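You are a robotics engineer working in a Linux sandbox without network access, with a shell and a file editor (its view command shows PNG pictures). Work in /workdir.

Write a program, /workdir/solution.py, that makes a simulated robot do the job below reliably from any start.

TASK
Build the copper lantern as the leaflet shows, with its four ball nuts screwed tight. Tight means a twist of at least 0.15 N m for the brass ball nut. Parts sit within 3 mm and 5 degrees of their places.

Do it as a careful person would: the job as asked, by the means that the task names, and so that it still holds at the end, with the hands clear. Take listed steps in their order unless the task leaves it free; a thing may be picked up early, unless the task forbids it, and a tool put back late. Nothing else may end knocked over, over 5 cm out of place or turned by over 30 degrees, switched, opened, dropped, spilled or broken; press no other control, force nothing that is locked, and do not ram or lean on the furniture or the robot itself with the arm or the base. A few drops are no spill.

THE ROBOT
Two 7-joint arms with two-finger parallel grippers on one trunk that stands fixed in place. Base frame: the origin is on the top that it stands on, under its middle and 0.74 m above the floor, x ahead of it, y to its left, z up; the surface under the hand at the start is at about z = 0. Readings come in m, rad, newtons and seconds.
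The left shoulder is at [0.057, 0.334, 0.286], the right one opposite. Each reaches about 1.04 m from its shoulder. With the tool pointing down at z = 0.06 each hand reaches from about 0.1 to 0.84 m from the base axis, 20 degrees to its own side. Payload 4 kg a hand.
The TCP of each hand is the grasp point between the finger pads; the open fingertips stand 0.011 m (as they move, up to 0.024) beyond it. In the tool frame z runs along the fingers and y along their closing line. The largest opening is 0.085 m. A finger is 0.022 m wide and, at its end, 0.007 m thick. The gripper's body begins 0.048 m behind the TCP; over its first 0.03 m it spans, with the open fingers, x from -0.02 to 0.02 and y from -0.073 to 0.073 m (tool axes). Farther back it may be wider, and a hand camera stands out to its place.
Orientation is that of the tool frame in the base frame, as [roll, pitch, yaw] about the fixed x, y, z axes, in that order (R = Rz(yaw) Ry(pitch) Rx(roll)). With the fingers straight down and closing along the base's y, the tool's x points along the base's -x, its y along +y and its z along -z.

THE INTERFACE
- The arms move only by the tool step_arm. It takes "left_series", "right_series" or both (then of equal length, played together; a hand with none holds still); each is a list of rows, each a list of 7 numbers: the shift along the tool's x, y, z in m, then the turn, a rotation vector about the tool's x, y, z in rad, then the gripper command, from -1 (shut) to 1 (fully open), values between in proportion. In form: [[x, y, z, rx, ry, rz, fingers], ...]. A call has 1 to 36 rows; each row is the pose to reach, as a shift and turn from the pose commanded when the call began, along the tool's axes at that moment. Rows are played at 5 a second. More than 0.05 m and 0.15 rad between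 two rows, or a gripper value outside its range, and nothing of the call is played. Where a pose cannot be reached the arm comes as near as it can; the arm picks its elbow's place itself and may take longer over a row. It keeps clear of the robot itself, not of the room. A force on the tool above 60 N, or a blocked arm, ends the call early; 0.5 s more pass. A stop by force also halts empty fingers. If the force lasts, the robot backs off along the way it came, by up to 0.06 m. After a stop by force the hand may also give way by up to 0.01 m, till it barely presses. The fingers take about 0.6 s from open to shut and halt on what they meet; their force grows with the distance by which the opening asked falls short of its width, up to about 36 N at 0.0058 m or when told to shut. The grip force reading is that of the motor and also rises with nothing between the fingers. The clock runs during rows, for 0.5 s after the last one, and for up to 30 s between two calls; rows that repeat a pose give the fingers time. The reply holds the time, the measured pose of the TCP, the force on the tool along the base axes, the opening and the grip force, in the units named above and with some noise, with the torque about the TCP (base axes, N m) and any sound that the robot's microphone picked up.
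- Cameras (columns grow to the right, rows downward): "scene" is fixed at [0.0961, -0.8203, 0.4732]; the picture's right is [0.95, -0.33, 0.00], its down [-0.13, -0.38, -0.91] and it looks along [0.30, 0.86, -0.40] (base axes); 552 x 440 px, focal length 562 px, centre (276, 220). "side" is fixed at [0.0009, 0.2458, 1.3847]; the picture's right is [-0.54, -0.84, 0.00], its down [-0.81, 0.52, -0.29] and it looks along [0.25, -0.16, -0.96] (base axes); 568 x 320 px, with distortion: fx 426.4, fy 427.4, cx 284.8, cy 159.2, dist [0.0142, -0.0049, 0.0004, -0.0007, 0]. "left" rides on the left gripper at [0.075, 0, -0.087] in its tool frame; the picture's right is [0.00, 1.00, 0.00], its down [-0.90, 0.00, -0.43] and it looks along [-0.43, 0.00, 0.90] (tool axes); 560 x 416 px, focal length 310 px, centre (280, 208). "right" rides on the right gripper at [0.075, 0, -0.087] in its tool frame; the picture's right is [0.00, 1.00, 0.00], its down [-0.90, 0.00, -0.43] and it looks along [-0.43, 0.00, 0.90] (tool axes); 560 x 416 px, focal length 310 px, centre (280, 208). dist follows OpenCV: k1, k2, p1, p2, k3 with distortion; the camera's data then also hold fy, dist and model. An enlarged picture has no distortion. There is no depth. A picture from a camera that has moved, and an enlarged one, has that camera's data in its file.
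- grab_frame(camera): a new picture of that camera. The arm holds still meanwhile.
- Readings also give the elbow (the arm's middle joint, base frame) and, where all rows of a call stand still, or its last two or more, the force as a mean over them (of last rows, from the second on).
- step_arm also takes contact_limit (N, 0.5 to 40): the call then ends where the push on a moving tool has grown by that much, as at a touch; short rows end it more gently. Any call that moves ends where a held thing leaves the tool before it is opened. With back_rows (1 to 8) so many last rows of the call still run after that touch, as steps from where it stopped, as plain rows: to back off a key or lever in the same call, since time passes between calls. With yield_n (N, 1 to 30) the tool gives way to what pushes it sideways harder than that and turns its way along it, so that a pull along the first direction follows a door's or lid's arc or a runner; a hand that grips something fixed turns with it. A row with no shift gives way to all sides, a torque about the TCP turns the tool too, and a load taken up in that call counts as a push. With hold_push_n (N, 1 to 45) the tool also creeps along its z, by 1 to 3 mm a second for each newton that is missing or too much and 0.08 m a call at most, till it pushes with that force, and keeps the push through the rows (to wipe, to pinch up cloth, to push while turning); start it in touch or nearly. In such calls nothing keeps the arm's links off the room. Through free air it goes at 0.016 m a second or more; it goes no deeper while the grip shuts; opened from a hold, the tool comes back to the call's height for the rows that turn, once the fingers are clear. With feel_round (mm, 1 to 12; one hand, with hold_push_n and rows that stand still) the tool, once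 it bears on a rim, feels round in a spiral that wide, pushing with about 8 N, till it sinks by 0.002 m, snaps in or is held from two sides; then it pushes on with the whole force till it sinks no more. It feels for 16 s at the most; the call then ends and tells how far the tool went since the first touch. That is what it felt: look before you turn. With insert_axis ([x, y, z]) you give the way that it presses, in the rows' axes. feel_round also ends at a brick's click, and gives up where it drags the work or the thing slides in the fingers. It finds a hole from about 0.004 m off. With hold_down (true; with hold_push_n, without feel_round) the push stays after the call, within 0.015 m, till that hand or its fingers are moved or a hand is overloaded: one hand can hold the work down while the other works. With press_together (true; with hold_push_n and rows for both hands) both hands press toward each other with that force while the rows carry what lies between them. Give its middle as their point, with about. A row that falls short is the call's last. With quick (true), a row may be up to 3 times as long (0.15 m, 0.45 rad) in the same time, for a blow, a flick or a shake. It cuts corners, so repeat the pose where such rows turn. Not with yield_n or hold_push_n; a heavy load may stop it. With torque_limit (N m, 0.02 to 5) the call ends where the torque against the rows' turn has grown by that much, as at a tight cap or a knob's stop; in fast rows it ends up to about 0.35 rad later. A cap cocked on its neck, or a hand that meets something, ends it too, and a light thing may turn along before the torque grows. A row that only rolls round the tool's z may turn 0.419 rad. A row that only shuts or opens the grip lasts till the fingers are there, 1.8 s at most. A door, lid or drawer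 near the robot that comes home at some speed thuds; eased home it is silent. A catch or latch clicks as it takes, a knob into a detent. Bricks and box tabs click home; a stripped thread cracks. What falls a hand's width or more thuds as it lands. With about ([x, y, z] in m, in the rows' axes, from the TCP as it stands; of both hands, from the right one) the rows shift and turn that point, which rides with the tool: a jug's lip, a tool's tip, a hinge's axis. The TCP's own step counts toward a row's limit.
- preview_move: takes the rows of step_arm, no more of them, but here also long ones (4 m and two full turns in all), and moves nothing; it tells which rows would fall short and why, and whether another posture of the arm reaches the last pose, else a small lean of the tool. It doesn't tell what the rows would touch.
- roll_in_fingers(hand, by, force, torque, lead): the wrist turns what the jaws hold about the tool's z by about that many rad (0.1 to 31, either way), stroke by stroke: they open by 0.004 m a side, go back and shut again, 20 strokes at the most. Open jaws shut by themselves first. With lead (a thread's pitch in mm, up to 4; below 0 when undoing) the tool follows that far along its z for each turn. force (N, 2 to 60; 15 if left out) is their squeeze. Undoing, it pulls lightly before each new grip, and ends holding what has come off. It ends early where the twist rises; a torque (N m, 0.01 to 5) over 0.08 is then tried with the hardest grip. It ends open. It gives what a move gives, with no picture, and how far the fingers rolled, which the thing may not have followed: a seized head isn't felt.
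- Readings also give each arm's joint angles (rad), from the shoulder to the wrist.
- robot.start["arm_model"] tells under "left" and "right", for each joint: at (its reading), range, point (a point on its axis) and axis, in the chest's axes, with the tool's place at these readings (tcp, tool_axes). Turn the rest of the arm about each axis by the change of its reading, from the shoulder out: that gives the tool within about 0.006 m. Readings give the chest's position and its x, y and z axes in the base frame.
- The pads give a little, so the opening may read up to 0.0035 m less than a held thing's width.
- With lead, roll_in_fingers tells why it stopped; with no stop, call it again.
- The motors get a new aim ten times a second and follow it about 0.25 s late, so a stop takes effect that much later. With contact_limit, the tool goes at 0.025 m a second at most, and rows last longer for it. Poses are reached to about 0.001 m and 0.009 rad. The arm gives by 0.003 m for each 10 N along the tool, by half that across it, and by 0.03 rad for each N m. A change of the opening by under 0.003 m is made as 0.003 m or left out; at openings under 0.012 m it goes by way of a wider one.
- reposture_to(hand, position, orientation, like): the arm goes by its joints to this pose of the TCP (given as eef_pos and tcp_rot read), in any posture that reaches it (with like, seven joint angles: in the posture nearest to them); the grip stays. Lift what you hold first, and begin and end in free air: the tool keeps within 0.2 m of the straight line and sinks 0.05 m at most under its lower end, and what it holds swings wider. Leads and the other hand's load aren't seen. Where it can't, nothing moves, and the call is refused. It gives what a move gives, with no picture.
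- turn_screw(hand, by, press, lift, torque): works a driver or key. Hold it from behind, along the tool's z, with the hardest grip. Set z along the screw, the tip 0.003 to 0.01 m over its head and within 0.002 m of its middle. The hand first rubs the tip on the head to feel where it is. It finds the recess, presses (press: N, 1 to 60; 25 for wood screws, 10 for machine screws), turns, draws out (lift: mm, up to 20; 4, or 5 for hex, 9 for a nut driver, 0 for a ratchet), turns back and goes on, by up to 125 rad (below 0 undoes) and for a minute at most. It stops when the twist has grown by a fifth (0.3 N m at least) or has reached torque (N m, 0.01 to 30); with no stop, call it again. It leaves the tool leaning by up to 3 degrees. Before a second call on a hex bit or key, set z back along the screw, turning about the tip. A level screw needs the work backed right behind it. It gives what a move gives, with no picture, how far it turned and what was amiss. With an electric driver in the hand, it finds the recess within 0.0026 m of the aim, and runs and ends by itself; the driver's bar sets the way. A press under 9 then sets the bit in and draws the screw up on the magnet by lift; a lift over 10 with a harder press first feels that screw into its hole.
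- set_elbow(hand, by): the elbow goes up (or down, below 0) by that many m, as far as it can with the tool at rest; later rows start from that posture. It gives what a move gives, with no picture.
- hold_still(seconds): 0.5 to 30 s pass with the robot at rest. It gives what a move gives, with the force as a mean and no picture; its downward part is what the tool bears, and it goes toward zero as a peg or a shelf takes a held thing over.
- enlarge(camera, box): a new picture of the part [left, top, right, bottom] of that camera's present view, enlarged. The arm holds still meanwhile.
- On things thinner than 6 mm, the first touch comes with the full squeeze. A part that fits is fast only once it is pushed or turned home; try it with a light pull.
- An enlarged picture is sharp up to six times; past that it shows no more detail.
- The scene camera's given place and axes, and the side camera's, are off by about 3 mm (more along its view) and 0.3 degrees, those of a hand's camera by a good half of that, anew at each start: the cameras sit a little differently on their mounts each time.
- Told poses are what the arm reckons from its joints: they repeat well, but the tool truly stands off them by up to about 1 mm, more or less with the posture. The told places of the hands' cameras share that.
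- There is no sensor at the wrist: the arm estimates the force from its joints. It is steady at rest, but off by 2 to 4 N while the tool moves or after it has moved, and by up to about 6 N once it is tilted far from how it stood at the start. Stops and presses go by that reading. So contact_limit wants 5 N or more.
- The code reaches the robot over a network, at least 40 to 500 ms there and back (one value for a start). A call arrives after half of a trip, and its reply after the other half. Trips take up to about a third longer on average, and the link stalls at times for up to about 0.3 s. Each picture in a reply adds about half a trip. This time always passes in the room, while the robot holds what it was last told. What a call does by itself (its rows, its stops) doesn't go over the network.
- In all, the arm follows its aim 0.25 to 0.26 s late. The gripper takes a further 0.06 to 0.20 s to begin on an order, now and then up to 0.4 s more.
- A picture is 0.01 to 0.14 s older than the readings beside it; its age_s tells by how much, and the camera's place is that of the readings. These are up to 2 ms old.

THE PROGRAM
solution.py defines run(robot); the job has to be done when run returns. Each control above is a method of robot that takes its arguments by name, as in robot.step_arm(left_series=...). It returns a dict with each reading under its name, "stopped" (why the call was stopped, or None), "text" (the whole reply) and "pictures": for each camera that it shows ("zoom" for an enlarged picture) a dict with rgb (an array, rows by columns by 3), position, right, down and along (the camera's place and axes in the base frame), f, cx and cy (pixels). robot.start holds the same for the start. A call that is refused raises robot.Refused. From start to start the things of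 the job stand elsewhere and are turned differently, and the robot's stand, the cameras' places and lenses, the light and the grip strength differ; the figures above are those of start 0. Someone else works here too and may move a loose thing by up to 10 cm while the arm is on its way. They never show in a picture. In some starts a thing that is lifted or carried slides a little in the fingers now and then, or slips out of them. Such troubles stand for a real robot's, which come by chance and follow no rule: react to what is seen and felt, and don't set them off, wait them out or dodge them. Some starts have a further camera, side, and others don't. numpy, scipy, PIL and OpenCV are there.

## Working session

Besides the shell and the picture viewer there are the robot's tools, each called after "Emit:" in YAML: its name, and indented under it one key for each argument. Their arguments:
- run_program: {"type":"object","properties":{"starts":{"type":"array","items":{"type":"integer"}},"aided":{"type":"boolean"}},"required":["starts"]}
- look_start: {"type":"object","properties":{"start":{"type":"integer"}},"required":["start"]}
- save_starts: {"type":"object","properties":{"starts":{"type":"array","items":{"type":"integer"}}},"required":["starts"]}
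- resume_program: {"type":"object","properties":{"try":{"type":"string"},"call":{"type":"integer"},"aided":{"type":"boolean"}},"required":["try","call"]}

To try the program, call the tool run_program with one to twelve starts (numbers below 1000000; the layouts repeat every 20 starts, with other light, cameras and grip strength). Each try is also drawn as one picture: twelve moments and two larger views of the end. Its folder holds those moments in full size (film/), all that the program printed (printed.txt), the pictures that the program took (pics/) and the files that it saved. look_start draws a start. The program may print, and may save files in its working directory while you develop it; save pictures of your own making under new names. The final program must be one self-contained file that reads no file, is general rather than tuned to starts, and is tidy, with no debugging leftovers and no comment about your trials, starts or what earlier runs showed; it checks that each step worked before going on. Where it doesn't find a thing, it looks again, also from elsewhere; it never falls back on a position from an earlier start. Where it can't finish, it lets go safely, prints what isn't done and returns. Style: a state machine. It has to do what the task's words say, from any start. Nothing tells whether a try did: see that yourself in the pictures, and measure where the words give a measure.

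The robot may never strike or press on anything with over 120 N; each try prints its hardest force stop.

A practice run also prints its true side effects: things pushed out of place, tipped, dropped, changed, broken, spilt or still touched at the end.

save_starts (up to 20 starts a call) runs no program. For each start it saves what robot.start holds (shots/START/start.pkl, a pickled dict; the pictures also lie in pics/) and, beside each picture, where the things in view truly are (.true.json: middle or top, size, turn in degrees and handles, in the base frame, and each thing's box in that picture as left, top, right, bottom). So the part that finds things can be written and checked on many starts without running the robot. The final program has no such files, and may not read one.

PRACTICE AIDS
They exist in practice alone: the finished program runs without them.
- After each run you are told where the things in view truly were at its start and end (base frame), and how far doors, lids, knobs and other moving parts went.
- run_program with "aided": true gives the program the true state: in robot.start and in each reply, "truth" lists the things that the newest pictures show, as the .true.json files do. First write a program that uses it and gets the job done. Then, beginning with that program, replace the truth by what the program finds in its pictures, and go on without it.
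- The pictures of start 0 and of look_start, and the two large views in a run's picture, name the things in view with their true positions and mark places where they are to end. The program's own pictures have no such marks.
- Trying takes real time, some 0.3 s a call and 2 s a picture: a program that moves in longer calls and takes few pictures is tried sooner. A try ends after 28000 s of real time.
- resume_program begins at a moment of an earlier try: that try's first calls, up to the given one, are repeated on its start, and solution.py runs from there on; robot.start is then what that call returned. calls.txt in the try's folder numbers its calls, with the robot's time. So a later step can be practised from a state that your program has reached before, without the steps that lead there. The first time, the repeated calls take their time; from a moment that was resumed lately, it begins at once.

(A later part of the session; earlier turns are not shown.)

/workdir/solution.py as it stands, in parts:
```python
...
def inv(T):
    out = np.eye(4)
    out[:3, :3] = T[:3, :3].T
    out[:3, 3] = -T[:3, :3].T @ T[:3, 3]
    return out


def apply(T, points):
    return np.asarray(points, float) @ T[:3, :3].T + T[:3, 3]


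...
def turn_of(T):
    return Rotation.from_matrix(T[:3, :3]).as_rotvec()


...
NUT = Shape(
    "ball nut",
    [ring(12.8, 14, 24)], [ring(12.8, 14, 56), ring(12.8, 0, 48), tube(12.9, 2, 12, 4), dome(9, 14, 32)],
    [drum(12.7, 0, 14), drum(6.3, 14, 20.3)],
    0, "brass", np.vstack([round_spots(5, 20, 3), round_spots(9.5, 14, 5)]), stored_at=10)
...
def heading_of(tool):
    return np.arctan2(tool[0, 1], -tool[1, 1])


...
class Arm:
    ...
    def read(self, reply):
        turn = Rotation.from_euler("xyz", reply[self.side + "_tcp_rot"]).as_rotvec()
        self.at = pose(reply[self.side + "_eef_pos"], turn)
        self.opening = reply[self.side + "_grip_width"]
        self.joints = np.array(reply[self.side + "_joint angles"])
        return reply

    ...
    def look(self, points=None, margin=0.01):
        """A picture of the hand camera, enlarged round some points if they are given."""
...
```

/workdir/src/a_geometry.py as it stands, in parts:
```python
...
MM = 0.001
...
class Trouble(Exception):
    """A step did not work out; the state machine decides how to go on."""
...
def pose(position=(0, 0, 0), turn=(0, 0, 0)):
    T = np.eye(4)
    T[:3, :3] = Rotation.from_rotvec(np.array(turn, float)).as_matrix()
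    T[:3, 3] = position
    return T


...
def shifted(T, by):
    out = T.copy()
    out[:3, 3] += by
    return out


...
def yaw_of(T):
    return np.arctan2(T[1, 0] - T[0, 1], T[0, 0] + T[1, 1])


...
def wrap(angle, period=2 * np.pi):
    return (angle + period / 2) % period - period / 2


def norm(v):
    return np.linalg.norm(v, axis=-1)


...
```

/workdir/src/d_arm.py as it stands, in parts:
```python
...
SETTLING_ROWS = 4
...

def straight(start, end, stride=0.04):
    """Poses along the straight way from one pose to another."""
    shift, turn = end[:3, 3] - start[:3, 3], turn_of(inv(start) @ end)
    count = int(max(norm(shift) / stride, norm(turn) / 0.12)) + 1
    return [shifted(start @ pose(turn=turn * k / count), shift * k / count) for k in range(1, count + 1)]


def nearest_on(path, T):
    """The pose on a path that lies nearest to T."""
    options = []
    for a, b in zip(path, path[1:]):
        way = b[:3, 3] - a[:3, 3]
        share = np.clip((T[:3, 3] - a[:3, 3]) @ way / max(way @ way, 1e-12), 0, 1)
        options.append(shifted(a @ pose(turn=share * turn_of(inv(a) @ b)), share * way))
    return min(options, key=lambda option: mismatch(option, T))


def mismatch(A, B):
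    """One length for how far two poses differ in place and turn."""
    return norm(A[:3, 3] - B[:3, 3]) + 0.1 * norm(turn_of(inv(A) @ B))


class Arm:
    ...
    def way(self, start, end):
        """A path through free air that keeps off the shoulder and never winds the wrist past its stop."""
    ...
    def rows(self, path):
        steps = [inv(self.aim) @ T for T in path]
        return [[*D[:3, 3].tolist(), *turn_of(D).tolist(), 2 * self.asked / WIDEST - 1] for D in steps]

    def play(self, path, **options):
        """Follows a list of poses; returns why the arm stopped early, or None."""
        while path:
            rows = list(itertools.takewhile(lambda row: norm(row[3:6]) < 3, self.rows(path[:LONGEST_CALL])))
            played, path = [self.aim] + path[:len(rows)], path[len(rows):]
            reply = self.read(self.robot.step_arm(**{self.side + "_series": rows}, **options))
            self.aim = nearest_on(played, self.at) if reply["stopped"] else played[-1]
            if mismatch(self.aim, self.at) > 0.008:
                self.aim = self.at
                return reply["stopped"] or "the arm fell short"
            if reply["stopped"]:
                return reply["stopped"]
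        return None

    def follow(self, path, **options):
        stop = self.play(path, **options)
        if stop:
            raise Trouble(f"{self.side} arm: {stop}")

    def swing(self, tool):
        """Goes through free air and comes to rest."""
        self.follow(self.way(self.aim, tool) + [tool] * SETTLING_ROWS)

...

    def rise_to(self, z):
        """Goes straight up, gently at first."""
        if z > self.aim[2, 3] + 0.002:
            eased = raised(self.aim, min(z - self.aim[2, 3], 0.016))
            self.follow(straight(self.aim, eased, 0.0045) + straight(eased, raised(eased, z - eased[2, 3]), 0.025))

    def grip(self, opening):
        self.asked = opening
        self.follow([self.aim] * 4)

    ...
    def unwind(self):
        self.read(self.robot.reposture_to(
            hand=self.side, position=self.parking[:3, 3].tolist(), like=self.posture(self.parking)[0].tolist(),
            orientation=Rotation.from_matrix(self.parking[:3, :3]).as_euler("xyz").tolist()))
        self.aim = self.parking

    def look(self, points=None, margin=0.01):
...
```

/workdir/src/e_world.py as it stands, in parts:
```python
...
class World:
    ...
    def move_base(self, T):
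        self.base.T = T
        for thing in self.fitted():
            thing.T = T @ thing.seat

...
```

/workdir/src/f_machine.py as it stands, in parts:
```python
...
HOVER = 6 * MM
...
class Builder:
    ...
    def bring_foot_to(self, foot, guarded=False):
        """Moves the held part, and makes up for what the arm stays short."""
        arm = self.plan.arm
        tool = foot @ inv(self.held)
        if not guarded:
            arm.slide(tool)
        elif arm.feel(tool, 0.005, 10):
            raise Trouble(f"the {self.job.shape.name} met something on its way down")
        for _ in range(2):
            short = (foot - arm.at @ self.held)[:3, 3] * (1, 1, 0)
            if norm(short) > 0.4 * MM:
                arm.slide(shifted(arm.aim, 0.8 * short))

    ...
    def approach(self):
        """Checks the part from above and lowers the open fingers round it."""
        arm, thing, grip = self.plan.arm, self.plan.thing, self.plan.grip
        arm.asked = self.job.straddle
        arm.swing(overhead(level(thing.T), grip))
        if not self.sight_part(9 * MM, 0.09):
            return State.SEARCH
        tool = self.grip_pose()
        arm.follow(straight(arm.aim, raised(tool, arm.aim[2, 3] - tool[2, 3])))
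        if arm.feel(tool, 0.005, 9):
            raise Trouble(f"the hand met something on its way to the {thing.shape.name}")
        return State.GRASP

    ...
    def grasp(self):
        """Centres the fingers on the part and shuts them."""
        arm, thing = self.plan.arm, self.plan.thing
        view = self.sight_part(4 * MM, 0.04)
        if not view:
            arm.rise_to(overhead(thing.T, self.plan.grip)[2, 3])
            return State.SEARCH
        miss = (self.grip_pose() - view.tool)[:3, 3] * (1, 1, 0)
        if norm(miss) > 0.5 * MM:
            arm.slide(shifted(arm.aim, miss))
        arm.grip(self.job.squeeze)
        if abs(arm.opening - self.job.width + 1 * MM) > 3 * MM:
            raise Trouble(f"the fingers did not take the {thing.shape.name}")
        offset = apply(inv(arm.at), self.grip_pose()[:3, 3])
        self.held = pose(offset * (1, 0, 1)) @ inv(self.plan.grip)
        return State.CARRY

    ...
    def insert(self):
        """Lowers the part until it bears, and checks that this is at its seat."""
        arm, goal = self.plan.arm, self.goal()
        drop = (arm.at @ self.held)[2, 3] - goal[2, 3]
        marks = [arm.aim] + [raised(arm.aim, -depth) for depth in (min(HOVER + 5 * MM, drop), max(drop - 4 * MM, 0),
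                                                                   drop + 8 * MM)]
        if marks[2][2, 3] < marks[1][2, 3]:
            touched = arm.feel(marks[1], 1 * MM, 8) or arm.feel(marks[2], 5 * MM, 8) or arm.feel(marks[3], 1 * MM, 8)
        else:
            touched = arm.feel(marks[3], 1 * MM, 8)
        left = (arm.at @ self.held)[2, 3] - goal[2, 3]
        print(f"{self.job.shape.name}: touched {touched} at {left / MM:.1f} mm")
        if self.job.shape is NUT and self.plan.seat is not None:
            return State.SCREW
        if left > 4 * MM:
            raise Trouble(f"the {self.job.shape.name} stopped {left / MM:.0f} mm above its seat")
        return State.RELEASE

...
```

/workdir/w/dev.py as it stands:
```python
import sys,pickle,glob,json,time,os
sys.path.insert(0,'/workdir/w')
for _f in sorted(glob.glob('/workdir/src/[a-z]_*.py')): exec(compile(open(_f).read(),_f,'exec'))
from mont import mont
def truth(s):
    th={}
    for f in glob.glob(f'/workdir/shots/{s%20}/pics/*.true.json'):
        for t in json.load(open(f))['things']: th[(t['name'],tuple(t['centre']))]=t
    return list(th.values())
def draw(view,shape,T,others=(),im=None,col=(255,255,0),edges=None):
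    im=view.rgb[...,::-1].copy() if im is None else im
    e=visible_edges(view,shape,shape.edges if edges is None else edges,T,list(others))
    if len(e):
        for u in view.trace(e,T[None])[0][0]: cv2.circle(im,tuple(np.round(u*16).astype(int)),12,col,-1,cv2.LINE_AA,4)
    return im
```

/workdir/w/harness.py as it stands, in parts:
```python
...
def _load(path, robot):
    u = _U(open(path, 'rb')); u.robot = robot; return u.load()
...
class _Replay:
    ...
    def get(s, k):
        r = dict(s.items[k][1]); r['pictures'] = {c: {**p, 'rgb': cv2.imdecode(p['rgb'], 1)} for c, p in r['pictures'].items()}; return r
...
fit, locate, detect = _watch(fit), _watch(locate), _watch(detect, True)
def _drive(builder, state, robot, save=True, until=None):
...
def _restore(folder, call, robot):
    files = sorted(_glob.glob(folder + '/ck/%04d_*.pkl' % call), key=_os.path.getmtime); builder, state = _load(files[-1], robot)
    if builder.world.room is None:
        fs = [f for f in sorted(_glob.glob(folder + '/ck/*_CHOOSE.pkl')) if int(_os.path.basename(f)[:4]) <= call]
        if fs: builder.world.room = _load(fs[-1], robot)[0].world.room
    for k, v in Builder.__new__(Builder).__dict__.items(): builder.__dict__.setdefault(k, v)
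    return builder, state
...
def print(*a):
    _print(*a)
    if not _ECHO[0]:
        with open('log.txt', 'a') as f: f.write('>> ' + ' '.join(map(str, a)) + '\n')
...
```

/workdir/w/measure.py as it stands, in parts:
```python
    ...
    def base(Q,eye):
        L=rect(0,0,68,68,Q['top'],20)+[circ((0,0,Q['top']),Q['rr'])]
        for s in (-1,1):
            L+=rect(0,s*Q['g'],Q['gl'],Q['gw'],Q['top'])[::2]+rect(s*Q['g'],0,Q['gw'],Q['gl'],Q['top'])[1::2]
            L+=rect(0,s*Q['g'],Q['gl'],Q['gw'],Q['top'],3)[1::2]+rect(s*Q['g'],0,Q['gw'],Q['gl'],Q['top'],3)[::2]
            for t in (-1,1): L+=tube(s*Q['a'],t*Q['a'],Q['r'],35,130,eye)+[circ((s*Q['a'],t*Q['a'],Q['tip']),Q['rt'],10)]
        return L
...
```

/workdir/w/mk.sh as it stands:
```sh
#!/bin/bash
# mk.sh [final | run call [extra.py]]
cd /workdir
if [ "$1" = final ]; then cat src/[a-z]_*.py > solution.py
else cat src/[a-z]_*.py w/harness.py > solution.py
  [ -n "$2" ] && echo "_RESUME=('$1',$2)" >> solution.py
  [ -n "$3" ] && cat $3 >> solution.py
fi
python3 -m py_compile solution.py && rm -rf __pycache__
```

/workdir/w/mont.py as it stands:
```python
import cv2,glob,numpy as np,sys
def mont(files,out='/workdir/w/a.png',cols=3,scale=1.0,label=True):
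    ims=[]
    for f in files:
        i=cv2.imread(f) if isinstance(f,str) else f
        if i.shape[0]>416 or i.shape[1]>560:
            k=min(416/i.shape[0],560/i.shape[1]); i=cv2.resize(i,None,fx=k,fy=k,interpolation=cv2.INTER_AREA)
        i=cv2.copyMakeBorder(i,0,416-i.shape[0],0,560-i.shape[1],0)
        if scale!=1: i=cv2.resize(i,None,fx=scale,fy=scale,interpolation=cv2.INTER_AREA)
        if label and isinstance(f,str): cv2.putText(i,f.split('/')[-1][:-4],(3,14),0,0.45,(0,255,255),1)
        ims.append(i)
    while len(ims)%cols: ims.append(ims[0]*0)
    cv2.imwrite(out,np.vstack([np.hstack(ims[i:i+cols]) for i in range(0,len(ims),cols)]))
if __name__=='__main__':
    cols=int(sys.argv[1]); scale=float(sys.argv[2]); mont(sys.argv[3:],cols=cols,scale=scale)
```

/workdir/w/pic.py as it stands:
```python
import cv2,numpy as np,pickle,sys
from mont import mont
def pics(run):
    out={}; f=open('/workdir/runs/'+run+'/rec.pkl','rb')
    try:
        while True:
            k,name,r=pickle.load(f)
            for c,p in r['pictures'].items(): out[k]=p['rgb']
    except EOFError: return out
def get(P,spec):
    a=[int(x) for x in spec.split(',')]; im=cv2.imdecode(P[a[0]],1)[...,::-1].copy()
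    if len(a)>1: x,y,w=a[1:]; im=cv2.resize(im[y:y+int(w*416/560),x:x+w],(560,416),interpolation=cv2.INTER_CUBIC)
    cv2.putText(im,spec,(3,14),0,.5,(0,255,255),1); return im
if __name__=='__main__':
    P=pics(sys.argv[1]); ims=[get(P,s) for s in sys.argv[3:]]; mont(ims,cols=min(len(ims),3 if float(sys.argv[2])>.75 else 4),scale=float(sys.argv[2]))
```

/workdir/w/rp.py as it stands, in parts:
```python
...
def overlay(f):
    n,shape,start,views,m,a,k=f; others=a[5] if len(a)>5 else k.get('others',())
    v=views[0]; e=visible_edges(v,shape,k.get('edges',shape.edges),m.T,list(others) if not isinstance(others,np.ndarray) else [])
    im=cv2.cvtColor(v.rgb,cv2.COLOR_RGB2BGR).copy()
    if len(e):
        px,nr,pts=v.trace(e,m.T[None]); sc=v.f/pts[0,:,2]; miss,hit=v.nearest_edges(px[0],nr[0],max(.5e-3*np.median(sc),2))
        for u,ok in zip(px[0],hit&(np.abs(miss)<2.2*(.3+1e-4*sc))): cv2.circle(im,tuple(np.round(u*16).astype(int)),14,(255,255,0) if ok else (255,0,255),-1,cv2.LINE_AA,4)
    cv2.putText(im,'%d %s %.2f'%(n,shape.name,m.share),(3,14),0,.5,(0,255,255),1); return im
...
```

Emit:
resume_program:
  try: "008_start0"
  call: 222

```text
start 0: the program ran to its end; ended at 780 s after 172 calls; force stops 0; side effects: ln nut0 is still touched; picture: runs/009_start0/film.png
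truly, at the start (base frame, m): lantern base middle [0.329, 0.056, 0.073], turned 99.0 degrees; copper candle holder middle [0.145, -0.097, 0.018], turned -161.0 degrees; white tea light middle [0.454, -0.17, 0.01], turned -106.0 degrees; copper post middle [0.315, 0.357, 0.06], turned -74.0 degrees; amber pane middle [0.323, -0.072, 0.061], turned 5.0 degrees; copper post middle [0.329, 0.307, 0.06], turned -74.0 degrees; amber pane middle [0.327, -0.12, 0.061], turned 5.0 degrees; copper post middle [0.344, 0.257, 0.06], turned -74.0 degrees; amber pane middle [0.331, -0.167, 0.061], turned 5.0 degrees; copper post middle [0.359, 0.207, 0.06], turned -74.0 degrees; amber pane middle [0.335, -0.215, 0.061], turned 5.0 degrees; walnut top frame middle [0.483, 0.249, 0.017], turned -92.0 degrees; copper pyramid roof middle [0.362, -0.366, 0.037], turned -163.0 degrees; brass ball nut middle [0.173, 0.088, 0.012], turned 20.0 degrees; brass ball nut middle [0.369, 0.425, 0.012], turned -49.0 degrees; brass ball nut middle [0.152, 0.288, 0.012], turned -127.0 degrees
truly, at the end (base frame, m): lantern base middle [0.329, 0.056, 0.073], turned 99.0 degrees; copper candle holder middle [0.329, 0.056, 0.038], turned -168.0 degrees; white tea light middle [0.328, 0.057, 0.057], turned -112.0 degrees; copper post middle [0.269, 0.1, 0.076], turned -80.0 degrees; amber pane middle [0.336, 0.004, 0.069], turned 9.0 degrees; copper post middle [0.285, -0.004, 0.076], turned -86.0 degrees; amber pane middle [0.277, 0.048, 0.069], turned -81.0 degrees; copper post middle [0.387, 0.012, 0.076], turned -80.0 degrees; amber pane middle [0.38, 0.064, 0.069], turned -81.0 degrees; copper post middle [0.372, 0.115, 0.076], turned -81.0 degrees; amber pane middle [0.321, 0.107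, 0.069], turned 9.0 degrees; walnut top frame middle [0.328, 0.056, 0.131], turned -81.0 degrees; copper pyramid roof middle [0.362, -0.366, 0.037], turned -163.0 degrees; brass ball nut middle [0.372, 0.115, 0.154], turned 9.0 degrees; brass ball nut middle [0.369, 0.425, 0.012], turned -49.0 degrees; brass ball nut middle [0.152, 0.288, 0.012], turned -127.0 degrees
pane: touched True at -0.2 mm
   check [-2.5  0.5 -2.4] [ 0.01  0.01 -0.  ]
pane: touched True at 1.4 mm
   check [-2.   1.1 -1.7] [0.01 0.   0.  ]
pane: touched True at 3.0 mm
   check [-1.9  1.  -0.5] [-0.02  0.01  0.  ]
pane: touched True at -1.4 mm
   check [ 0.1  2.3 -3.3] [-0.    0.02 -0.  ]
top frame: touched True at -0.9 mm
   check [-0.4 -0.4 -0.2] [-0.   -0.    0.01]
INSERT: right arm: the arm fell short
```

```bash
cd /workdir; cut -c1-200 runs/009_start0/log.txt | grep -v "as much as was asked" | grep -E "fit pane|locate pane|top frame|ball nut|INSERT|step_arm|lantern" | tail -42; tail -3 runs/009_start0/calls.txt; cd w; python3 - <<'E'
import pickle
f=open('/workdir/runs/009_start0/rec.pkl','rb'); L=[]
try:
    while 1: L.append(pickle.load(f))
except EOFError: pass
for k,n,r in L[-3:]: print(k,n,[l for l in r['text'].split('\n') if not l.startswith(('left','chest'))])
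E
```

```text
  #264 locate pane 0.92/52 d [7.17 0.36 5.92] [-1.09 71.44  2.81]
  #265 locate lantern 0.74/542 d [0.17 0.76 0.19] [ 0.51  1.76 -0.38]
  #272 locate lantern 0.74/348 d [ 0.07 -0.59  0.21] [-3.4   0.84  2.7 ]
#275 t=543 INSERT
  #282 locate lantern 0.73/602 d [ 0.5   0.19 -0.44] [1.21 0.47 1.65]
  #283 locate pane 0.99/93 d [-1.79 -1.36  1.67] [ 7.64 -4.01 -4.08]
  #287 locate pane 0.85/117 d [ 1.21 -0.05 -0.31] [-2.16 13.94 -1.99]
  #291 locate pane 0.96/109 d [ 0.25  0.01 -0.77] [ 4.03 -4.62  1.77]
  #297 fit pane 1.00/66 d [-0.51 -0.02  0.96] [-1.27  5.33 -0.73]
  #297 locate pane 0.85/66 d [ 1.81  0.01 -3.12] [-1.26 19.87 -0.25]
  #298 locate lantern 0.75/515 d [ 0.28 -0.28 -0.35] [-0.52  0.81  0.88]
  #304 locate lantern 0.80/372 d [ 0.1  -0.28 -0.03] [1.55 0.81 0.85]
#307 t=615 INSERT
  #314 locate lantern 0.79/582 d [ 0.02 -0.1  -0.03] [ 1.12  0.72 -2.41]
  #315 locate pane 1.00/90 d [ 1.27 -1.72  0.49] [17.59  7.04 -2.91]
  #318 locate pane 0.93/119 d [ 1.5  -0.21  0.38] [-5.72 18.57  2.81]
  #322 locate pane 0.95/113 d [-0.33 -0.12 -1.37] [ 0.65  0.04 -5.46]
  #327 fit pane 1.00/66 d [1.64 0.37 0.82] [-4.48 11.42 -0.52]
  #327 locate pane 0.97/66 d [ 1.62  0.25 -2.42] [-1.99  2.34  0.11]
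  #328 locate lantern 0.78/478 d [ 0.14 -0.65  0.06] [2.8  1.52 3.85]
  #334 locate lantern 0.82/304 d [ 0.17  0.05 -0.56] [-1.23 -0.51 -8.59]
#337 t=673 INSERT
  #344 locate lantern 0.79/547 d [-0.05  0.58  0.19] [-1.43 -1.88  0.68]
  #345 locate pane 0.98/90 d [-2.27 -0.42  3.3 ] [ -0.61 -16.26   0.74]
#346 t=686 APPROACH top frame left cost 1.0 lean 0  [482.43 248.65  10.76]
  #348 locate top frame 0.90/282 d [-0.58  0.13 -0.05] [ 1.28 -0.77  0.8 ]
  #352 locate top frame 0.92/159 d [-0.22 -0.17 -1.02] [ 2.95  6.61 -0.78]
  #357 fit top frame 0.91/127 d [ 0.54  0.28 -0.52] [3.57 6.49 4.3 ]
  #357 locate top frame 0.91/127 d [ 0.56  0.28 -3.53] [2.5  7.41 4.22]
  #358 locate lantern 0.76/372 d [-0.15 -0.89 -0.92] [ 1.23 -2.03 -0.31]
#364 t=720 INSERT
>> top frame: touched True at -0.9 mm
  #371 locate lantern 0.84/203 d [-0.17  0.25  1.76] [0.79 1.68 1.15]
  #372 locate top frame 0.97/210 d [0.33 0.43 0.22] [ 3.28 -0.22 -8.49]
#374 t=739 APPROACH ball nut right cost 1.5 lean 0  [172.52  87.53   0.77]
  #376 locate ball nut 0.90/133 d [ 0.72  0.05 -0.69] [-0.36 -1.44 -0.  ]
  #380 locate ball nut 0.95/132 d [ 0.05 -0.01  0.5 ] [-0.94 -0.25  0.  ]
  #385 fit ball nut 0.86/76 d [ 1.51  0.39 -1.02] [-0.16 15.63 -0.  ]
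  #385 locate ball nut 0.88/76 d [ 2.07  0.36 -4.58] [ 0.78 28.58 -0.  ]
  #386 locate lantern 0.80/282 d [-0.65  0.31 -0.38] [-0.74 -2.81 -4.23]
#392 t=775 INSERT
>> INSERT: right arm: the arm fell short
392 775.1 s step_arm
393 778.8 s step_arm
394 780.4 s step_arm
392 step_arm ['clock: 775.1', 'right_eef_pos: [0.3709, 0.115, 0.1774]', 'right_tcp_rot: [3.138, 0.01, 0.932]', 'right_ft_force: [1.1, 0.2, -1.1]', 'right_mean force: [1.19, 0.28, -1.0]', 'right_torque: [-0.25, 0.13, -0.19]', 'right_grip_width: 0.0256', 'right_grasp_force: 36.2', 'right_joint angles: [0.677, 0.731, -0.532, 1.318, 0.375, 1.203, -0.302]', 'right_elbow: [0.2811, -0.1609, 0.601]', "right joints allow a turn about the tool's z of: [3.665, -3.84]"]
393 step_arm ['clock: 778.8', 'right_eef_pos: [0.3724, 0.115, 0.169]', 'right_tcp_rot: [3.138, 0.007, 0.932]', 'right_ft_force: [2.5, 0.3, 4.0]', 'right_mean force: [2.45, 0.33, 4.1]', 'right_torque: [-0.21, 0.25, -0.09]', 'right_grip_width: 0.0253', 'right_grasp_force: 36.4', 'right_joint angles: [0.675, 0.74, -0.529, 1.332, 0.38, 1.178, -0.305]', 'right_elbow: [0.283, -0.159, 0.599]', "right joints allow a turn about the tool's z of: [3.665, -3.84]"]
394 step_arm ['clock: 780.4', 'right_eef_pos: [0.3724, 0.1149, 0.169]', 'right_tcp_rot: [3.138, 0.005, 0.932]', 'right_ft_force: [2.7, 1.4, 6.9]', 'right_mean force: [2.9, 1.37, 6.86]', 'right_torque: [-0.26, 0.25, -0.07]', 'right_grip_width: 0.0253', 'right_grasp_force: 35.8', 'right_joint angles: [0.675, 0.738, -0.529, 1.333, 0.38, 1.175, -0.305]', 'right_elbow: [0.283, -0.159, 0.599]', "right joints allow a turn about the tool's z of: [3.665, -3.84]"]
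```

```bash
cd /workdir && cat > /tmp/x.py <<'E'
def _experiment(b, state, robot):
    arm=b.plan.arm
    print('mis',(arm.aim-arm.at)[:3,3]*1e3,turn_of(inv(arm.at)@arm.aim)*1e3)
    arm.read(robot.start); arm.aim=arm.at
    def show(r):
        arm.read(r); arm.aim=arm.at
        print(r['clock'],arm.at[:3,3]*1e3,'h %.3f'%heading_of(arm.at),r['right_ft_force'],r['right_torque'],arm.opening,arm.joints)
    show(robot.start); arm.look(apply(arm.at@b.held,NUT.corners),.02)
    for by in (6.3,12.6,31,31):
        r=robot.roll_in_fingers(hand='right',by=by,force=15,torque=.25,lead=1.0); show(r)
        if by==6.3: print([k for k in r if not k.startswith(('left','right_'))])
        arm.look(apply(arm.at@b.held,NUT.corners),.02)
        if 'tight' in r['text']: break
E
w/mk.sh 009_start0 392 /tmp/x.py; sed -i "s/^_RESUME=.*/_RESUME=('009_start0',392)/" solution.py
```

```text
(no output)
```

Emit:
resume_program:
  try: "009_start0"
  call: 393

```text
start 0: the program ran to its end; ended at 967 s after 9 calls; force stops 0; side effects: none; picture: runs/010_start0/film.png
truly, at the start (base frame, m): lantern base middle [0.329, 0.056, 0.073], turned 99.0 degrees; copper candle holder middle [0.145, -0.097, 0.018], turned -161.0 degrees; white tea light middle [0.454, -0.17, 0.01], turned -106.0 degrees; copper post middle [0.315, 0.357, 0.06], turned -74.0 degrees; amber pane middle [0.323, -0.072, 0.061], turned 5.0 degrees; copper post middle [0.329, 0.307, 0.06], turned -74.0 degrees; amber pane middle [0.327, -0.12, 0.061], turned 5.0 degrees; copper post middle [0.344, 0.257, 0.06], turned -74.0 degrees; amber pane middle [0.331, -0.167, 0.061], turned 5.0 degrees; copper post middle [0.359, 0.207, 0.06], turned -74.0 degrees; amber pane middle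 [0.335, -0.215, 0.061], turned 5.0 degrees; walnut top frame middle [0.483, 0.249, 0.017], turned -92.0 degrees; copper pyramid roof middle [0.362, -0.366, 0.037], turned -163.0 degrees; brass ball nut middle [0.173, 0.088, 0.012], turned 20.0 degrees; brass ball nut middle [0.369, 0.425, 0.012], turned -49.0 degrees; brass ball nut middle [0.152, 0.288, 0.012], turned -127.0 degrees
truly, at the end (base frame, m): lantern base middle [0.33, 0.057, 0.073], turned 99.0 degrees; copper candle holder middle [0.33, 0.058, 0.038], turned -168.0 degrees; white tea light middle [0.33, 0.058, 0.057], turned -112.0 degrees; copper post middle [0.27, 0.101, 0.076], turned -80.0 degrees; amber pane middle [0.337, 0.006, 0.069], turned 9.0 degrees; copper post middle [0.286, -0.002, 0.076], turned -86.0 degrees; amber pane middle [0.278, 0.049, 0.069], turned -81.0 degrees; copper post middle [0.388, 0.014, 0.076], turned -80.0 degrees; amber pane middle [0.381, 0.065, 0.069], turned -81.0 degrees; copper post middle [0.373, 0.116, 0.076], turned -81.0 degrees; amber pane middle [0.322, 0.109, 0.069], turned 9.0 degrees; walnut top frame middle [0.33, 0.057, 0.131], turned -81.0 degrees; copper pyramid roof middle [0.362, -0.366, 0.037], turned -163.0 degrees; brass ball nut middle [0.373, 0.116, 0.148], turned -26.0 degrees; brass ball nut middle [0.369, 0.425, 0.012], turned -49.0 degrees; brass ball nut middle [0.152, 0.288, 0.012], turned -127.0 degrees
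mis [-4.24 -0.81 -0.58] [ 3.68 -5.62 -5.58]
778.5 [372.3 114.8 168.8] h 0.932 [2.3, -2.2, 4.0] [0.03, 0.17, -0.09] 0.0253 [ 0.67  0.74 -0.53  1.33  0.37  1.18 -0.3 ]
801.1 [373.  115.6 167.7] h -2.224 [1.1, -0.3, -0.1] [0.03, 0.29, -0.08] 0.0384 [ 1.23  0.71  0.5   1.36 -0.35  1.17 -2.91]
['stopped', 'text', 'clock', 'chest position', 'chest axes', 'fingers rolled', 'strokes', 'pictures']
860.0 [373.4 115.6 166.3] h -2.267 [0.4, -1.6, 0.2] [0.23, 0.28, -0.21] 0.0384 [ 1.24  0.71  0.53  1.37 -0.38  1.17 -2.93]
931.7 [373.7 116.1 163.7] h -2.440 [-0.6, -0.4, 0.7] [-0.04, -0.02, -0.21] 0.0384 [ 1.3   0.73  0.63  1.38 -0.46  1.17 -3.05]
966.8 [372.9 115.9 163.2] h 0.344 [1.7, -0.4, -0.9] [-0.02, 0.34, -0.09] 0.0384 [ 0.91  0.68 -0.08  1.36  0.05  1.1  -0.65]
```

```bash
cd /workdir; grep roll_in runs/010_start0/log.txt; cd w; python3 - <<'E'
import pickle
f=open('/workdir/runs/010_start0/rec.pkl','rb'); L=[]
try:
    while 1: L.append(pickle.load(f))
except EOFError: pass
for k,n,r in L:
    if n=='roll_in_fingers': print(k,r['stopped'],repr(r['fingers rolled']),r['strokes'],[l for l in r['text'].split('\n') if not l.startswith(('left','chest','right_'))])
E
python3 pic.py 010_start0 0.6 393 395 397 399 401
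```

```text
  #394 roll_in_fingers: fingers rolled: 6.301 | strokes: 3
  #396 roll_in_fingers: fingers rolled: 12.601 | strokes: 5
  #398 roll_in_fingers: fingers rolled: 15.882 | strokes: 6
  #400 roll_in_fingers: fingers rolled: 3.368 | strokes: 4 | stopped: the twist at the wrist rose to the torque asked for
394 None 6.301 3 ['clock: 801.1', 'fingers rolled: 6.301', 'strokes: 3']
396 None 12.601 5 ['clock: 860.0', 'fingers rolled: 12.601', 'strokes: 5']
398 None 15.882 6 ['clock: 931.7', 'fingers rolled: 15.882', 'strokes: 6']
400 the twist at the wrist rose to the torque asked for 3.368 4 ['clock: 966.8', 'fingers rolled: 3.368', 'strokes: 4', 'stopped: the twist at the wrist rose to the torque asked for']
```

View /workdir/w/a.png

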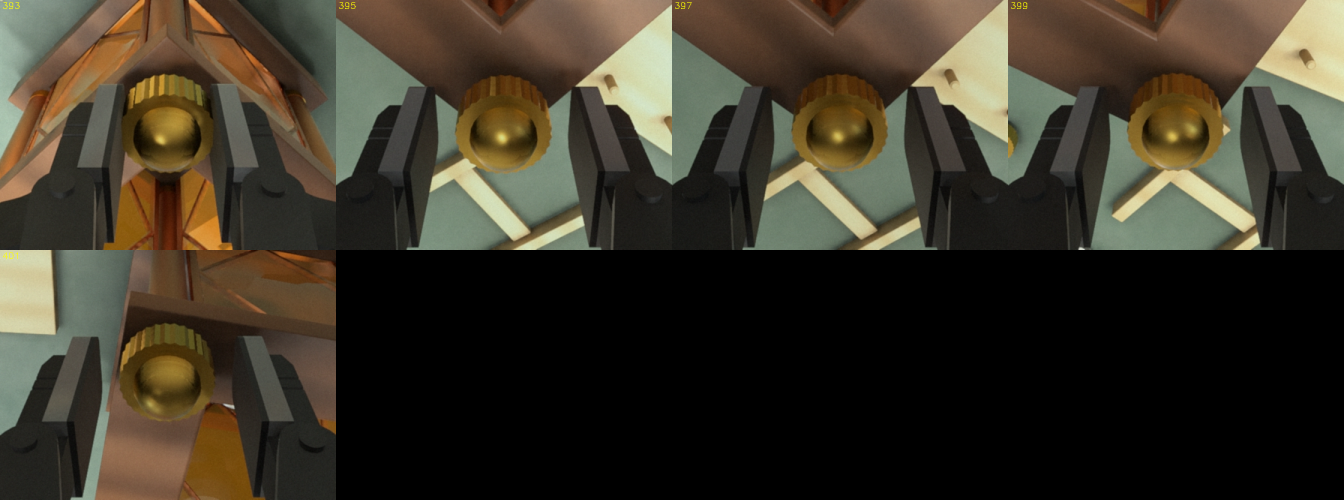

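```bash
cd /workdir/w && cat > t_aim.py <<'E'
exec(open('rp.py').read().split("if __name__")[0])
for run in sys.argv[1:]:
  for f in sorted(glob.glob(f'/workdir/runs/{run}/ck/*.pkl')):
    if f.endswith(('GRASP.pkl','ALIGN.pkl','CHECK.pkl')):
        b,st=_load(f,None); a=b.plan.arm
        print(f[-14:-4],a.side[0],a.aim[:3,:3].T@(a.aim-a.at)[:3,3]*1e3,turn_of(inv(a.at)@a.aim)*1e3)
E
python3 t_aim.py 008_start0 009_start0 | awk 'NR%1==0' | cut -c1-75 | paste - - | head -30
```

```text
0046_GRASP l [-0.28  0.35 -0.19] [-0.41  0.    4.  ]	0050_ALIGN l [-0.38  0.11 -0.11] [ 1.59  1.   -0.42]
0062_CHECK l [-0.18  0.28  0.4 ] [ 1.14 -2.4   1.14]	0072_GRASP r [-2.02  0.7   2.04] [-7.59  4.   -0.81]
0077_ALIGN r [-2.42  0.54  2.9 ] [-1.59 -0.   -5.21]	0095_CHECK r [-2.42  0.74  0.08] [-5.96  2.51 -6.32]
0105_GRASP l [-0.93 -0.08  0.88] [ 1.59 -2.   -0.01]	0110_ALIGN l [-0.19 -0.44  2.02] [ 5.59 -5.    0.18]
0126_CHECK l [-0.35 -0.61  0.1 ] [-2.12 -2.18  3.17]	0136_GRASP l [ 0.72  0.31 -0.53] [-1.59  5.    1.4 ]
0141_ALIGN l [ 0.53  0.54 -0.18] [3.6  2.99 3.01]	0158_CHECK l [0.11 0.92 0.1 ] [2.52 5.06 0.81]
0168_GRASP l [-0.52 -0.62 -0.45] [ 1.59 -5.    2.99]	0173_ALIGN l [-0.05 -0.41  0.02] [ 1.58 -6.    3.65]
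0191_CHECK l [-0.86 -0.48  0.29] [ 5.46 -7.01  2.63]	0200_GRASP l [ 0.87 -0.23 -0.87] [ 1.59  4.   -3.2 ]
0205_ALIGN l [0.22 0.31 0.32] [ 1.58  9.   -1.71]	0219_CHECK l [0.56 0.15 0.3 ] [ 4.58  5.53 -1.37]
0228_GRASP l [ 0.15 -0.5   0.18] [ 3.59 -4.    0.11]	0233_ALIGN l [ 0.13 -0.46 -0.28] [1.6  3.   4.38]
0249_CHECK l [-0.59  0.51  0.2 ] [ 5.55 -4.27  0.02]	0259_GRASP r [-1.98  1.15 -1.53] [-5.59 -5.    0.72]
0264_ALIGN r [-2.4   0.8  -0.98] [-3.59 -0.01 -3.14]	0228_GRASP l [ 0.05 -0.35  0.48] [3.59 3.   0.98]
0233_ALIGN l [ 0.96  0.07 -0.18] [ 1.59  0.   -0.62]	0248_CHECK l [ 1.15  0.08 -0.01] [ 3.83  1.27 -0.74]
0258_GRASP r [-1.94  1.24 -1.43] [-5.59 -2.01 -4.31]	0263_ALIGN r [-1.83  0.09 -0.78] [-5.58 -5.02 -6.98]
0280_CHECK r [-2.4   0.62  0.41] [-1.79 -6.43 -0.57]	0290_GRASP l [2.05 1.22 2.9 ] [-5.59  2.01  1.9 ]
0296_ALIGN l [ 0.44 -1.54  1.72] [-1.59  9.    1.18]	0312_CHECK l [ 0.84 -0.87  1.2 ] [-2.28 10.68  3.63]
0321_GRASP l [-1.75 -1.38  1.73] [ 5.59 -0.02  8.  ]	0326_ALIGN l [-0.68  1.43  0.72] [-0.62 -9.    7.13]
0342_CHECK l [-1.46  1.22  0.11] [-2.09 -8.41  2.9 ]	0351_GRASP l [-1.73  1.12 -1.79] [ 0.4  -5.    1.64]
0356_ALIGN l [-0.69  0.5   0.02] [-1.59 -7.    0.04]	0369_CHECK l [-1.11  0.69  0.32] [ -1.96 -13.51   3.39]
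0379_GRASP r [-4.19 -3.4  -0.27] [ 0.59  0.   -6.2 ]	0384_ALIGN r [-2.92 -3.62  0.6 ] [-0.4  -7.   -1.34]
```

```bash
cd /workdir && python3 - <<'E'
p='/workdir/src/d_arm.py'; s=open(p).read()
a=s.index('    def swing(self, tool):'); b=s.index('    def rise_to(')
s=s[:a]+'''    def settle_at(self, tool):
        """At rest in free air the tool follows its aim closely, so what remains is a slip in `aim`."""
        slip = mismatch(self.aim, self.at)
        self.aim = blend(self.aim, self.at, 1 if slip > 2 * MM else 0.3)
        if slip > 2 * MM:
            self.follow(straight(self.aim, tool) + [tool] * SETTLING_ROWS)

    def swing(self, tool):
        """Goes through free air and comes to rest."""
        self.follow(self.way(self.aim, tool) + [tool] * SETTLING_ROWS)
        self.settle_at(tool)

    def slide(self, tool, stride=0.03):
        """Goes straight and comes to rest."""
        self.follow(straight(self.aim, tool, stride) + [tool] * SETTLING_ROWS)
        self.settle_at(tool)

    def nudge(self, by):
        self.follow([shifted(self.aim, by)] * SETTLING_ROWS)

    def feel(self, path, force):
        """Follows a path until the hand meets this force; returns whether it did."""
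        stop = self.play(path + path[-1:] * SETTLING_ROWS, contact_limit=force)
        if stop and "as much as was asked" not in stop:
            raise Trouble(f"{self.side} arm: {stop}")
        return bool(stop)

'''+s[b:]
s=s.replace('''def straight(start, end, stride=0.04):
    """Poses along the straight way from one pose to another."""
    shift, turn = end[:3, 3] - start[:3, 3], turn_of(inv(start) @ end)
    count = int(max(norm(shift) / stride, norm(turn) / 0.12)) + 1
    return [shifted(start @ pose(turn=turn * k / count), shift * k / count) for k in range(1, count + 1)]
''','''def blend(start, end, share):
    return shifted(start @ pose(turn=share * turn_of(inv(start) @ end)), share * (end - start)[:3, 3])


def straight(start, end, stride=0.04):
    """Poses along the straight way from one pose to another."""
    count = int(max(norm((end - start)[:3, 3]) / stride, norm(turn_of(inv(start) @ end)) / 0.12)) + 1
    return [blend(start, end, k / count) for k in range(1, count + 1)]
''')
s=s.replace('''        share = np.clip((T[:3, 3] - a[:3, 3]) @ way / max(way @ way, 1e-12), 0, 1)
        options.append(shifted(a @ pose(turn=share * turn_of(inv(a) @ b)), share * way))''','''        options.append(blend(a, b, np.clip((T - a)[:3, 3] @ way / max(way @ way, 1e-12), 0, 1)))''')
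s=s.replace("if mismatch(self.aim, self.at) > 0.008:","if mismatch(self.aim, self.at) > 0.012:")
s=s.replace('''        self.aim = self.parking
''','''        self.read(self.robot.hold_still(seconds=1))
        self.aim = self.at
''')
open(p,'w').write(s)
E
cat > /tmp/x.py <<'E'
def _experiment(b, state, robot):
    arm=b.plan.arm
    arm.read(robot.start); arm.aim=arm.at
    def show(r):
        arm.read(r); arm.aim=arm.at
        print(r['clock'],arm.at[:3,3]*1e3,'h %.3f'%heading_of(arm.at),r['right_ft_force'],r['right_torque'],r.get('fingers rolled'),r['stopped'])
    def lantern():
        L=b.world.lantern(); v=arm.look(); m=locate(L,b.world.base.T,[v],(.004,.004,0,0,0,.15),[.01,.01,.001,.003,.003,.2],step=.0012); b.world.move_base(m.T); print('lantern',m.T[:2,3]*1e3,'%.3f'%yaw_of(m.T),m.share,m.count)
    def probe():
        arm.grip(0); h0=heading_of(arm.at); out=[]
        for k in range(10):
            T=arm.aim@pose(turn=(0,0,.008))
            r=arm.read(robot.step_arm(right_series=arm.rows([T]*3))); arm.aim=T; out.append((round(-wrap(heading_of(arm.at)-h0)*1e3),r['right_torque'][2]))
        print(out); arm.grip(.038); arm.slide(arm.aim); print('free',robot.hold_still(seconds=.5)['right_torque']); lantern()
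    lantern()
    for tq in (.3,.5):
        for _ in range(5):
            r=robot.roll_in_fingers(hand='right',by=31,force=15,torque=tq,lead=1.0); show(r)
            if r['stopped']: break
        lantern()
        if tq<.4: probe()
    probe()
E
w/mk.sh 009_start0 392 /tmp/x.py
```

```text
(no output)
```

Emit:
resume_program:
  try: "009_start0"
  call: 393

```text
start 0: the program ran to its end; ended at 1075 s after 37 calls; force stops 0; side effects: none; picture: runs/011_start0/film.png
truly, at the start (base frame, m): lantern base middle [0.329, 0.056, 0.073], turned 99.0 degrees; copper candle holder middle [0.145, -0.097, 0.018], turned -161.0 degrees; white tea light middle [0.454, -0.17, 0.01], turned -106.0 degrees; copper post middle [0.315, 0.357, 0.06], turned -74.0 degrees; amber pane middle [0.323, -0.072, 0.061], turned 5.0 degrees; copper post middle [0.329, 0.307, 0.06], turned -74.0 degrees; amber pane middle [0.327, -0.12, 0.061], turned 5.0 degrees; copper post middle [0.344, 0.257, 0.06], turned -74.0 degrees; amber pane middle [0.331, -0.167, 0.061], turned 5.0 degrees; copper post middle [0.359, 0.207, 0.06], turned -74.0 degrees; amber pane middle [0.335, -0.215, 0.061], turned 5.0 degrees; walnut top frame middle [0.483, 0.249, 0.017], turned -92.0 degrees; copper pyramid roof middle [0.362, -0.366, 0.037], turned -163.0 degrees; brass ball nut middle [0.173, 0.088, 0.012], turned 20.0 degrees; brass ball nut middle [0.369, 0.425, 0.012], turned -49.0 degrees; brass ball nut middle [0.152, 0.288, 0.012], turned -127.0 degrees
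truly, at the end (base frame, m): lantern base middle [0.331, 0.058, 0.073], turned 99.0 degrees; copper candle holder middle [0.331, 0.058, 0.038], turned -168.0 degrees; white tea light middle [0.33, 0.059, 0.057], turned -112.0 degrees; copper post middle [0.271, 0.102, 0.076], turned -80.0 degrees; amber pane middle [0.338, 0.006, 0.069], turned 9.0 degrees; copper post middle [0.287, -0.002, 0.076], turned -85.0 degrees; amber pane middle [0.279, 0.05, 0.069], turned -81.0 degrees; copper post middle [0.389, 0.014, 0.076], turned -80.0 degrees; amber pane middle [0.382, 0.066, 0.069], turned -81.0 degrees; copper post middle [0.374, 0.117, 0.076], turned -81.0 degrees; amber pane middle [0.322, 0.109, 0.069], turned 9.0 degrees; walnut top frame middle [0.33, 0.058, 0.131], turned -81.0 degrees; copper pyramid roof middle [0.362, -0.366, 0.037], turned -163.0 degrees; brass ball nut middle [0.374, 0.117, 0.148], turned -33.0 degrees; brass ball nut middle [0.369, 0.425, 0.012], turned -49.0 degrees; brass ball nut middle [0.152, 0.288, 0.012], turned -127.0 degrees
lantern [328.43  55.38] 0.153 0.74 250
841.2 [374.1 116.3 165.6] h -2.379 [-0.8, -1.5, -0.5] [0.0, -0.02, -0.04] 15.882 None
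913.1 [373.2 116.2 164. ] h -2.377 [-0.8, -1.2, -1.5] [-0.04, 0.06, -0.02] 15.708 None
961.8 [373.4 116.2 164. ] h 0.333 [0.8, 0.0, -1.9] [-0.19, 0.23, -0.09] 6.51 the twist at the wrist rose to the torque asked for
lantern [329.48  56.76] 0.154 0.7988668555240793 353
[(5, 0.01), (9, 0.02), (21, 0.18), (26, 0.09), (31, 0.19), (43, 0.25), (47, 0.21), (58, 0.23), (68, 0.2), (73, 0.02)]
free [0.07, 0.17, -0.07]
lantern [329.07  56.82] 0.153 0.8102409638554217 332
1057.4 [374.  116.8 162.9] h 0.030 [1.7, -0.4, -0.5] [-0.01, 0.17, -0.19] 6.178 the twist at the wrist rose to the torque asked for
lantern [330.04  57.03] 0.152 0.7781155015197568 329
[(4, 0.06), (10, 0.0), (23, -0.01), (28, -0.08), (35, -0.02), (42, 0.0), (56, -0.07), (62, -0.04), (67, -0.13), (74, -0.06)]
free [-0.14, 0.44, -0.27]
lantern [329.9   57.51] 0.152 0.805111821086262 313
```

```bash
cd /workdir && python3 - <<'E'
p='/workdir/src/f_machine.py'; s=open(p).read()
s=s.replace("elif arm.feel(tool, 0.005, 10):","elif arm.feel(straight(arm.aim, tool, 0.005), 10):").replace("if arm.feel(tool, 0.005, 9):","if arm.feel(straight(arm.aim, tool, 0.005), 9):")
s=s.replace("arm.slide(shifted(arm.aim, 0.8 * short))","arm.nudge(0.8 * short)").replace("arm.slide(shifted(arm.aim, miss))","arm.nudge(miss)")
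a=s.index("        if marks[2][2, 3] < marks[1][2, 3]:"); b=s.index("        left = (arm.at @ self.held)")
s=s[:a]+'''        touched = arm.feel([T for a, b, stride in zip(marks, marks[1:], (1 * MM, 5 * MM, 1 * MM))
                            for T in straight(a, b, stride)], 8)
'''+s[b:]
s=s.replace('''(min(HOVER + 5 * MM, drop), max(drop - 4 * MM, 0),
                                                                   drop + 8 * MM)]''','''(HOVER + 4 * MM, max(drop - 4 * MM, HOVER + 4 * MM),
                                                                   drop + 8 * MM)]''')
open(p,'w').write(s)
E
cd w; cat > t_ov.py <<'E'
exec(open('rp.py').read().split("if __name__")[0])
# overlays straight from checkpoints: run, then state-checkpoint numbers
def one(run,n):
    folder='/workdir/runs/'+run; R=_Replay(folder,n); b,st=_restore(folder,n,R); k=len(_FITS)
    try: _drive(b,st,R,False,lambda b,s,first=[1]:not (first and first.pop()))
    except KeyboardInterrupt: pass
    return _FITS[k:]
if __name__=='__main__':
    ims=[]
    for spec in sys.argv[2:]:
        n,*idx=spec.split(':'); F=one(sys.argv[1],int(n)); ims+=[overlay(F[int(i)]) for i in idx or [0]]
    mont(ims,cols=min(3,len(ims)),scale=.85)
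E
python3 t_ov.py 009_start0 374 379 384:0:2 356:0:2 | grep -v step_arm
```

```text
#374 t=0 APPROACH ball nut right cost 1.5 lean 0  [172.52  87.53   0.77]
  #376 locate ball nut 0.90/133 d [ 0.72  0.05 -0.69] [-0.36 -1.44 -0.  ]
#379 t=755 GRASP
#379 t=0 GRASP
  #380 locate ball nut 0.95/132 d [ 0.05 -0.01  0.5 ] [-0.94 -0.25  0.  ]
#382 t=759 CARRY
#384 t=0 ALIGN
  #385 fit ball nut 0.86/76 d [ 1.51  0.39 -1.02] [-0.16 15.63 -0.  ]
  #385 locate ball nut 0.88/76 d [ 2.07  0.36 -4.58] [ 0.78 28.58 -0.  ]
  #386 locate lantern 0.80/282 d [-0.65  0.31 -0.38] [-0.74 -2.81 -4.23]
#392 t=775 INSERT
#356 t=0 ALIGN
  #357 fit top frame 0.91/127 d [ 0.54  0.28 -0.52] [3.57 6.49 4.3 ]
  #357 locate top frame 0.91/127 d [ 0.56  0.28 -3.53] [2.5  7.41 4.22]
  #358 locate lantern 0.76/372 d [-0.15 -0.89 -0.92] [ 1.23 -2.03 -0.31]
ALIGN: left arm: the arm fell short
#362 t=716 RECOVER
```

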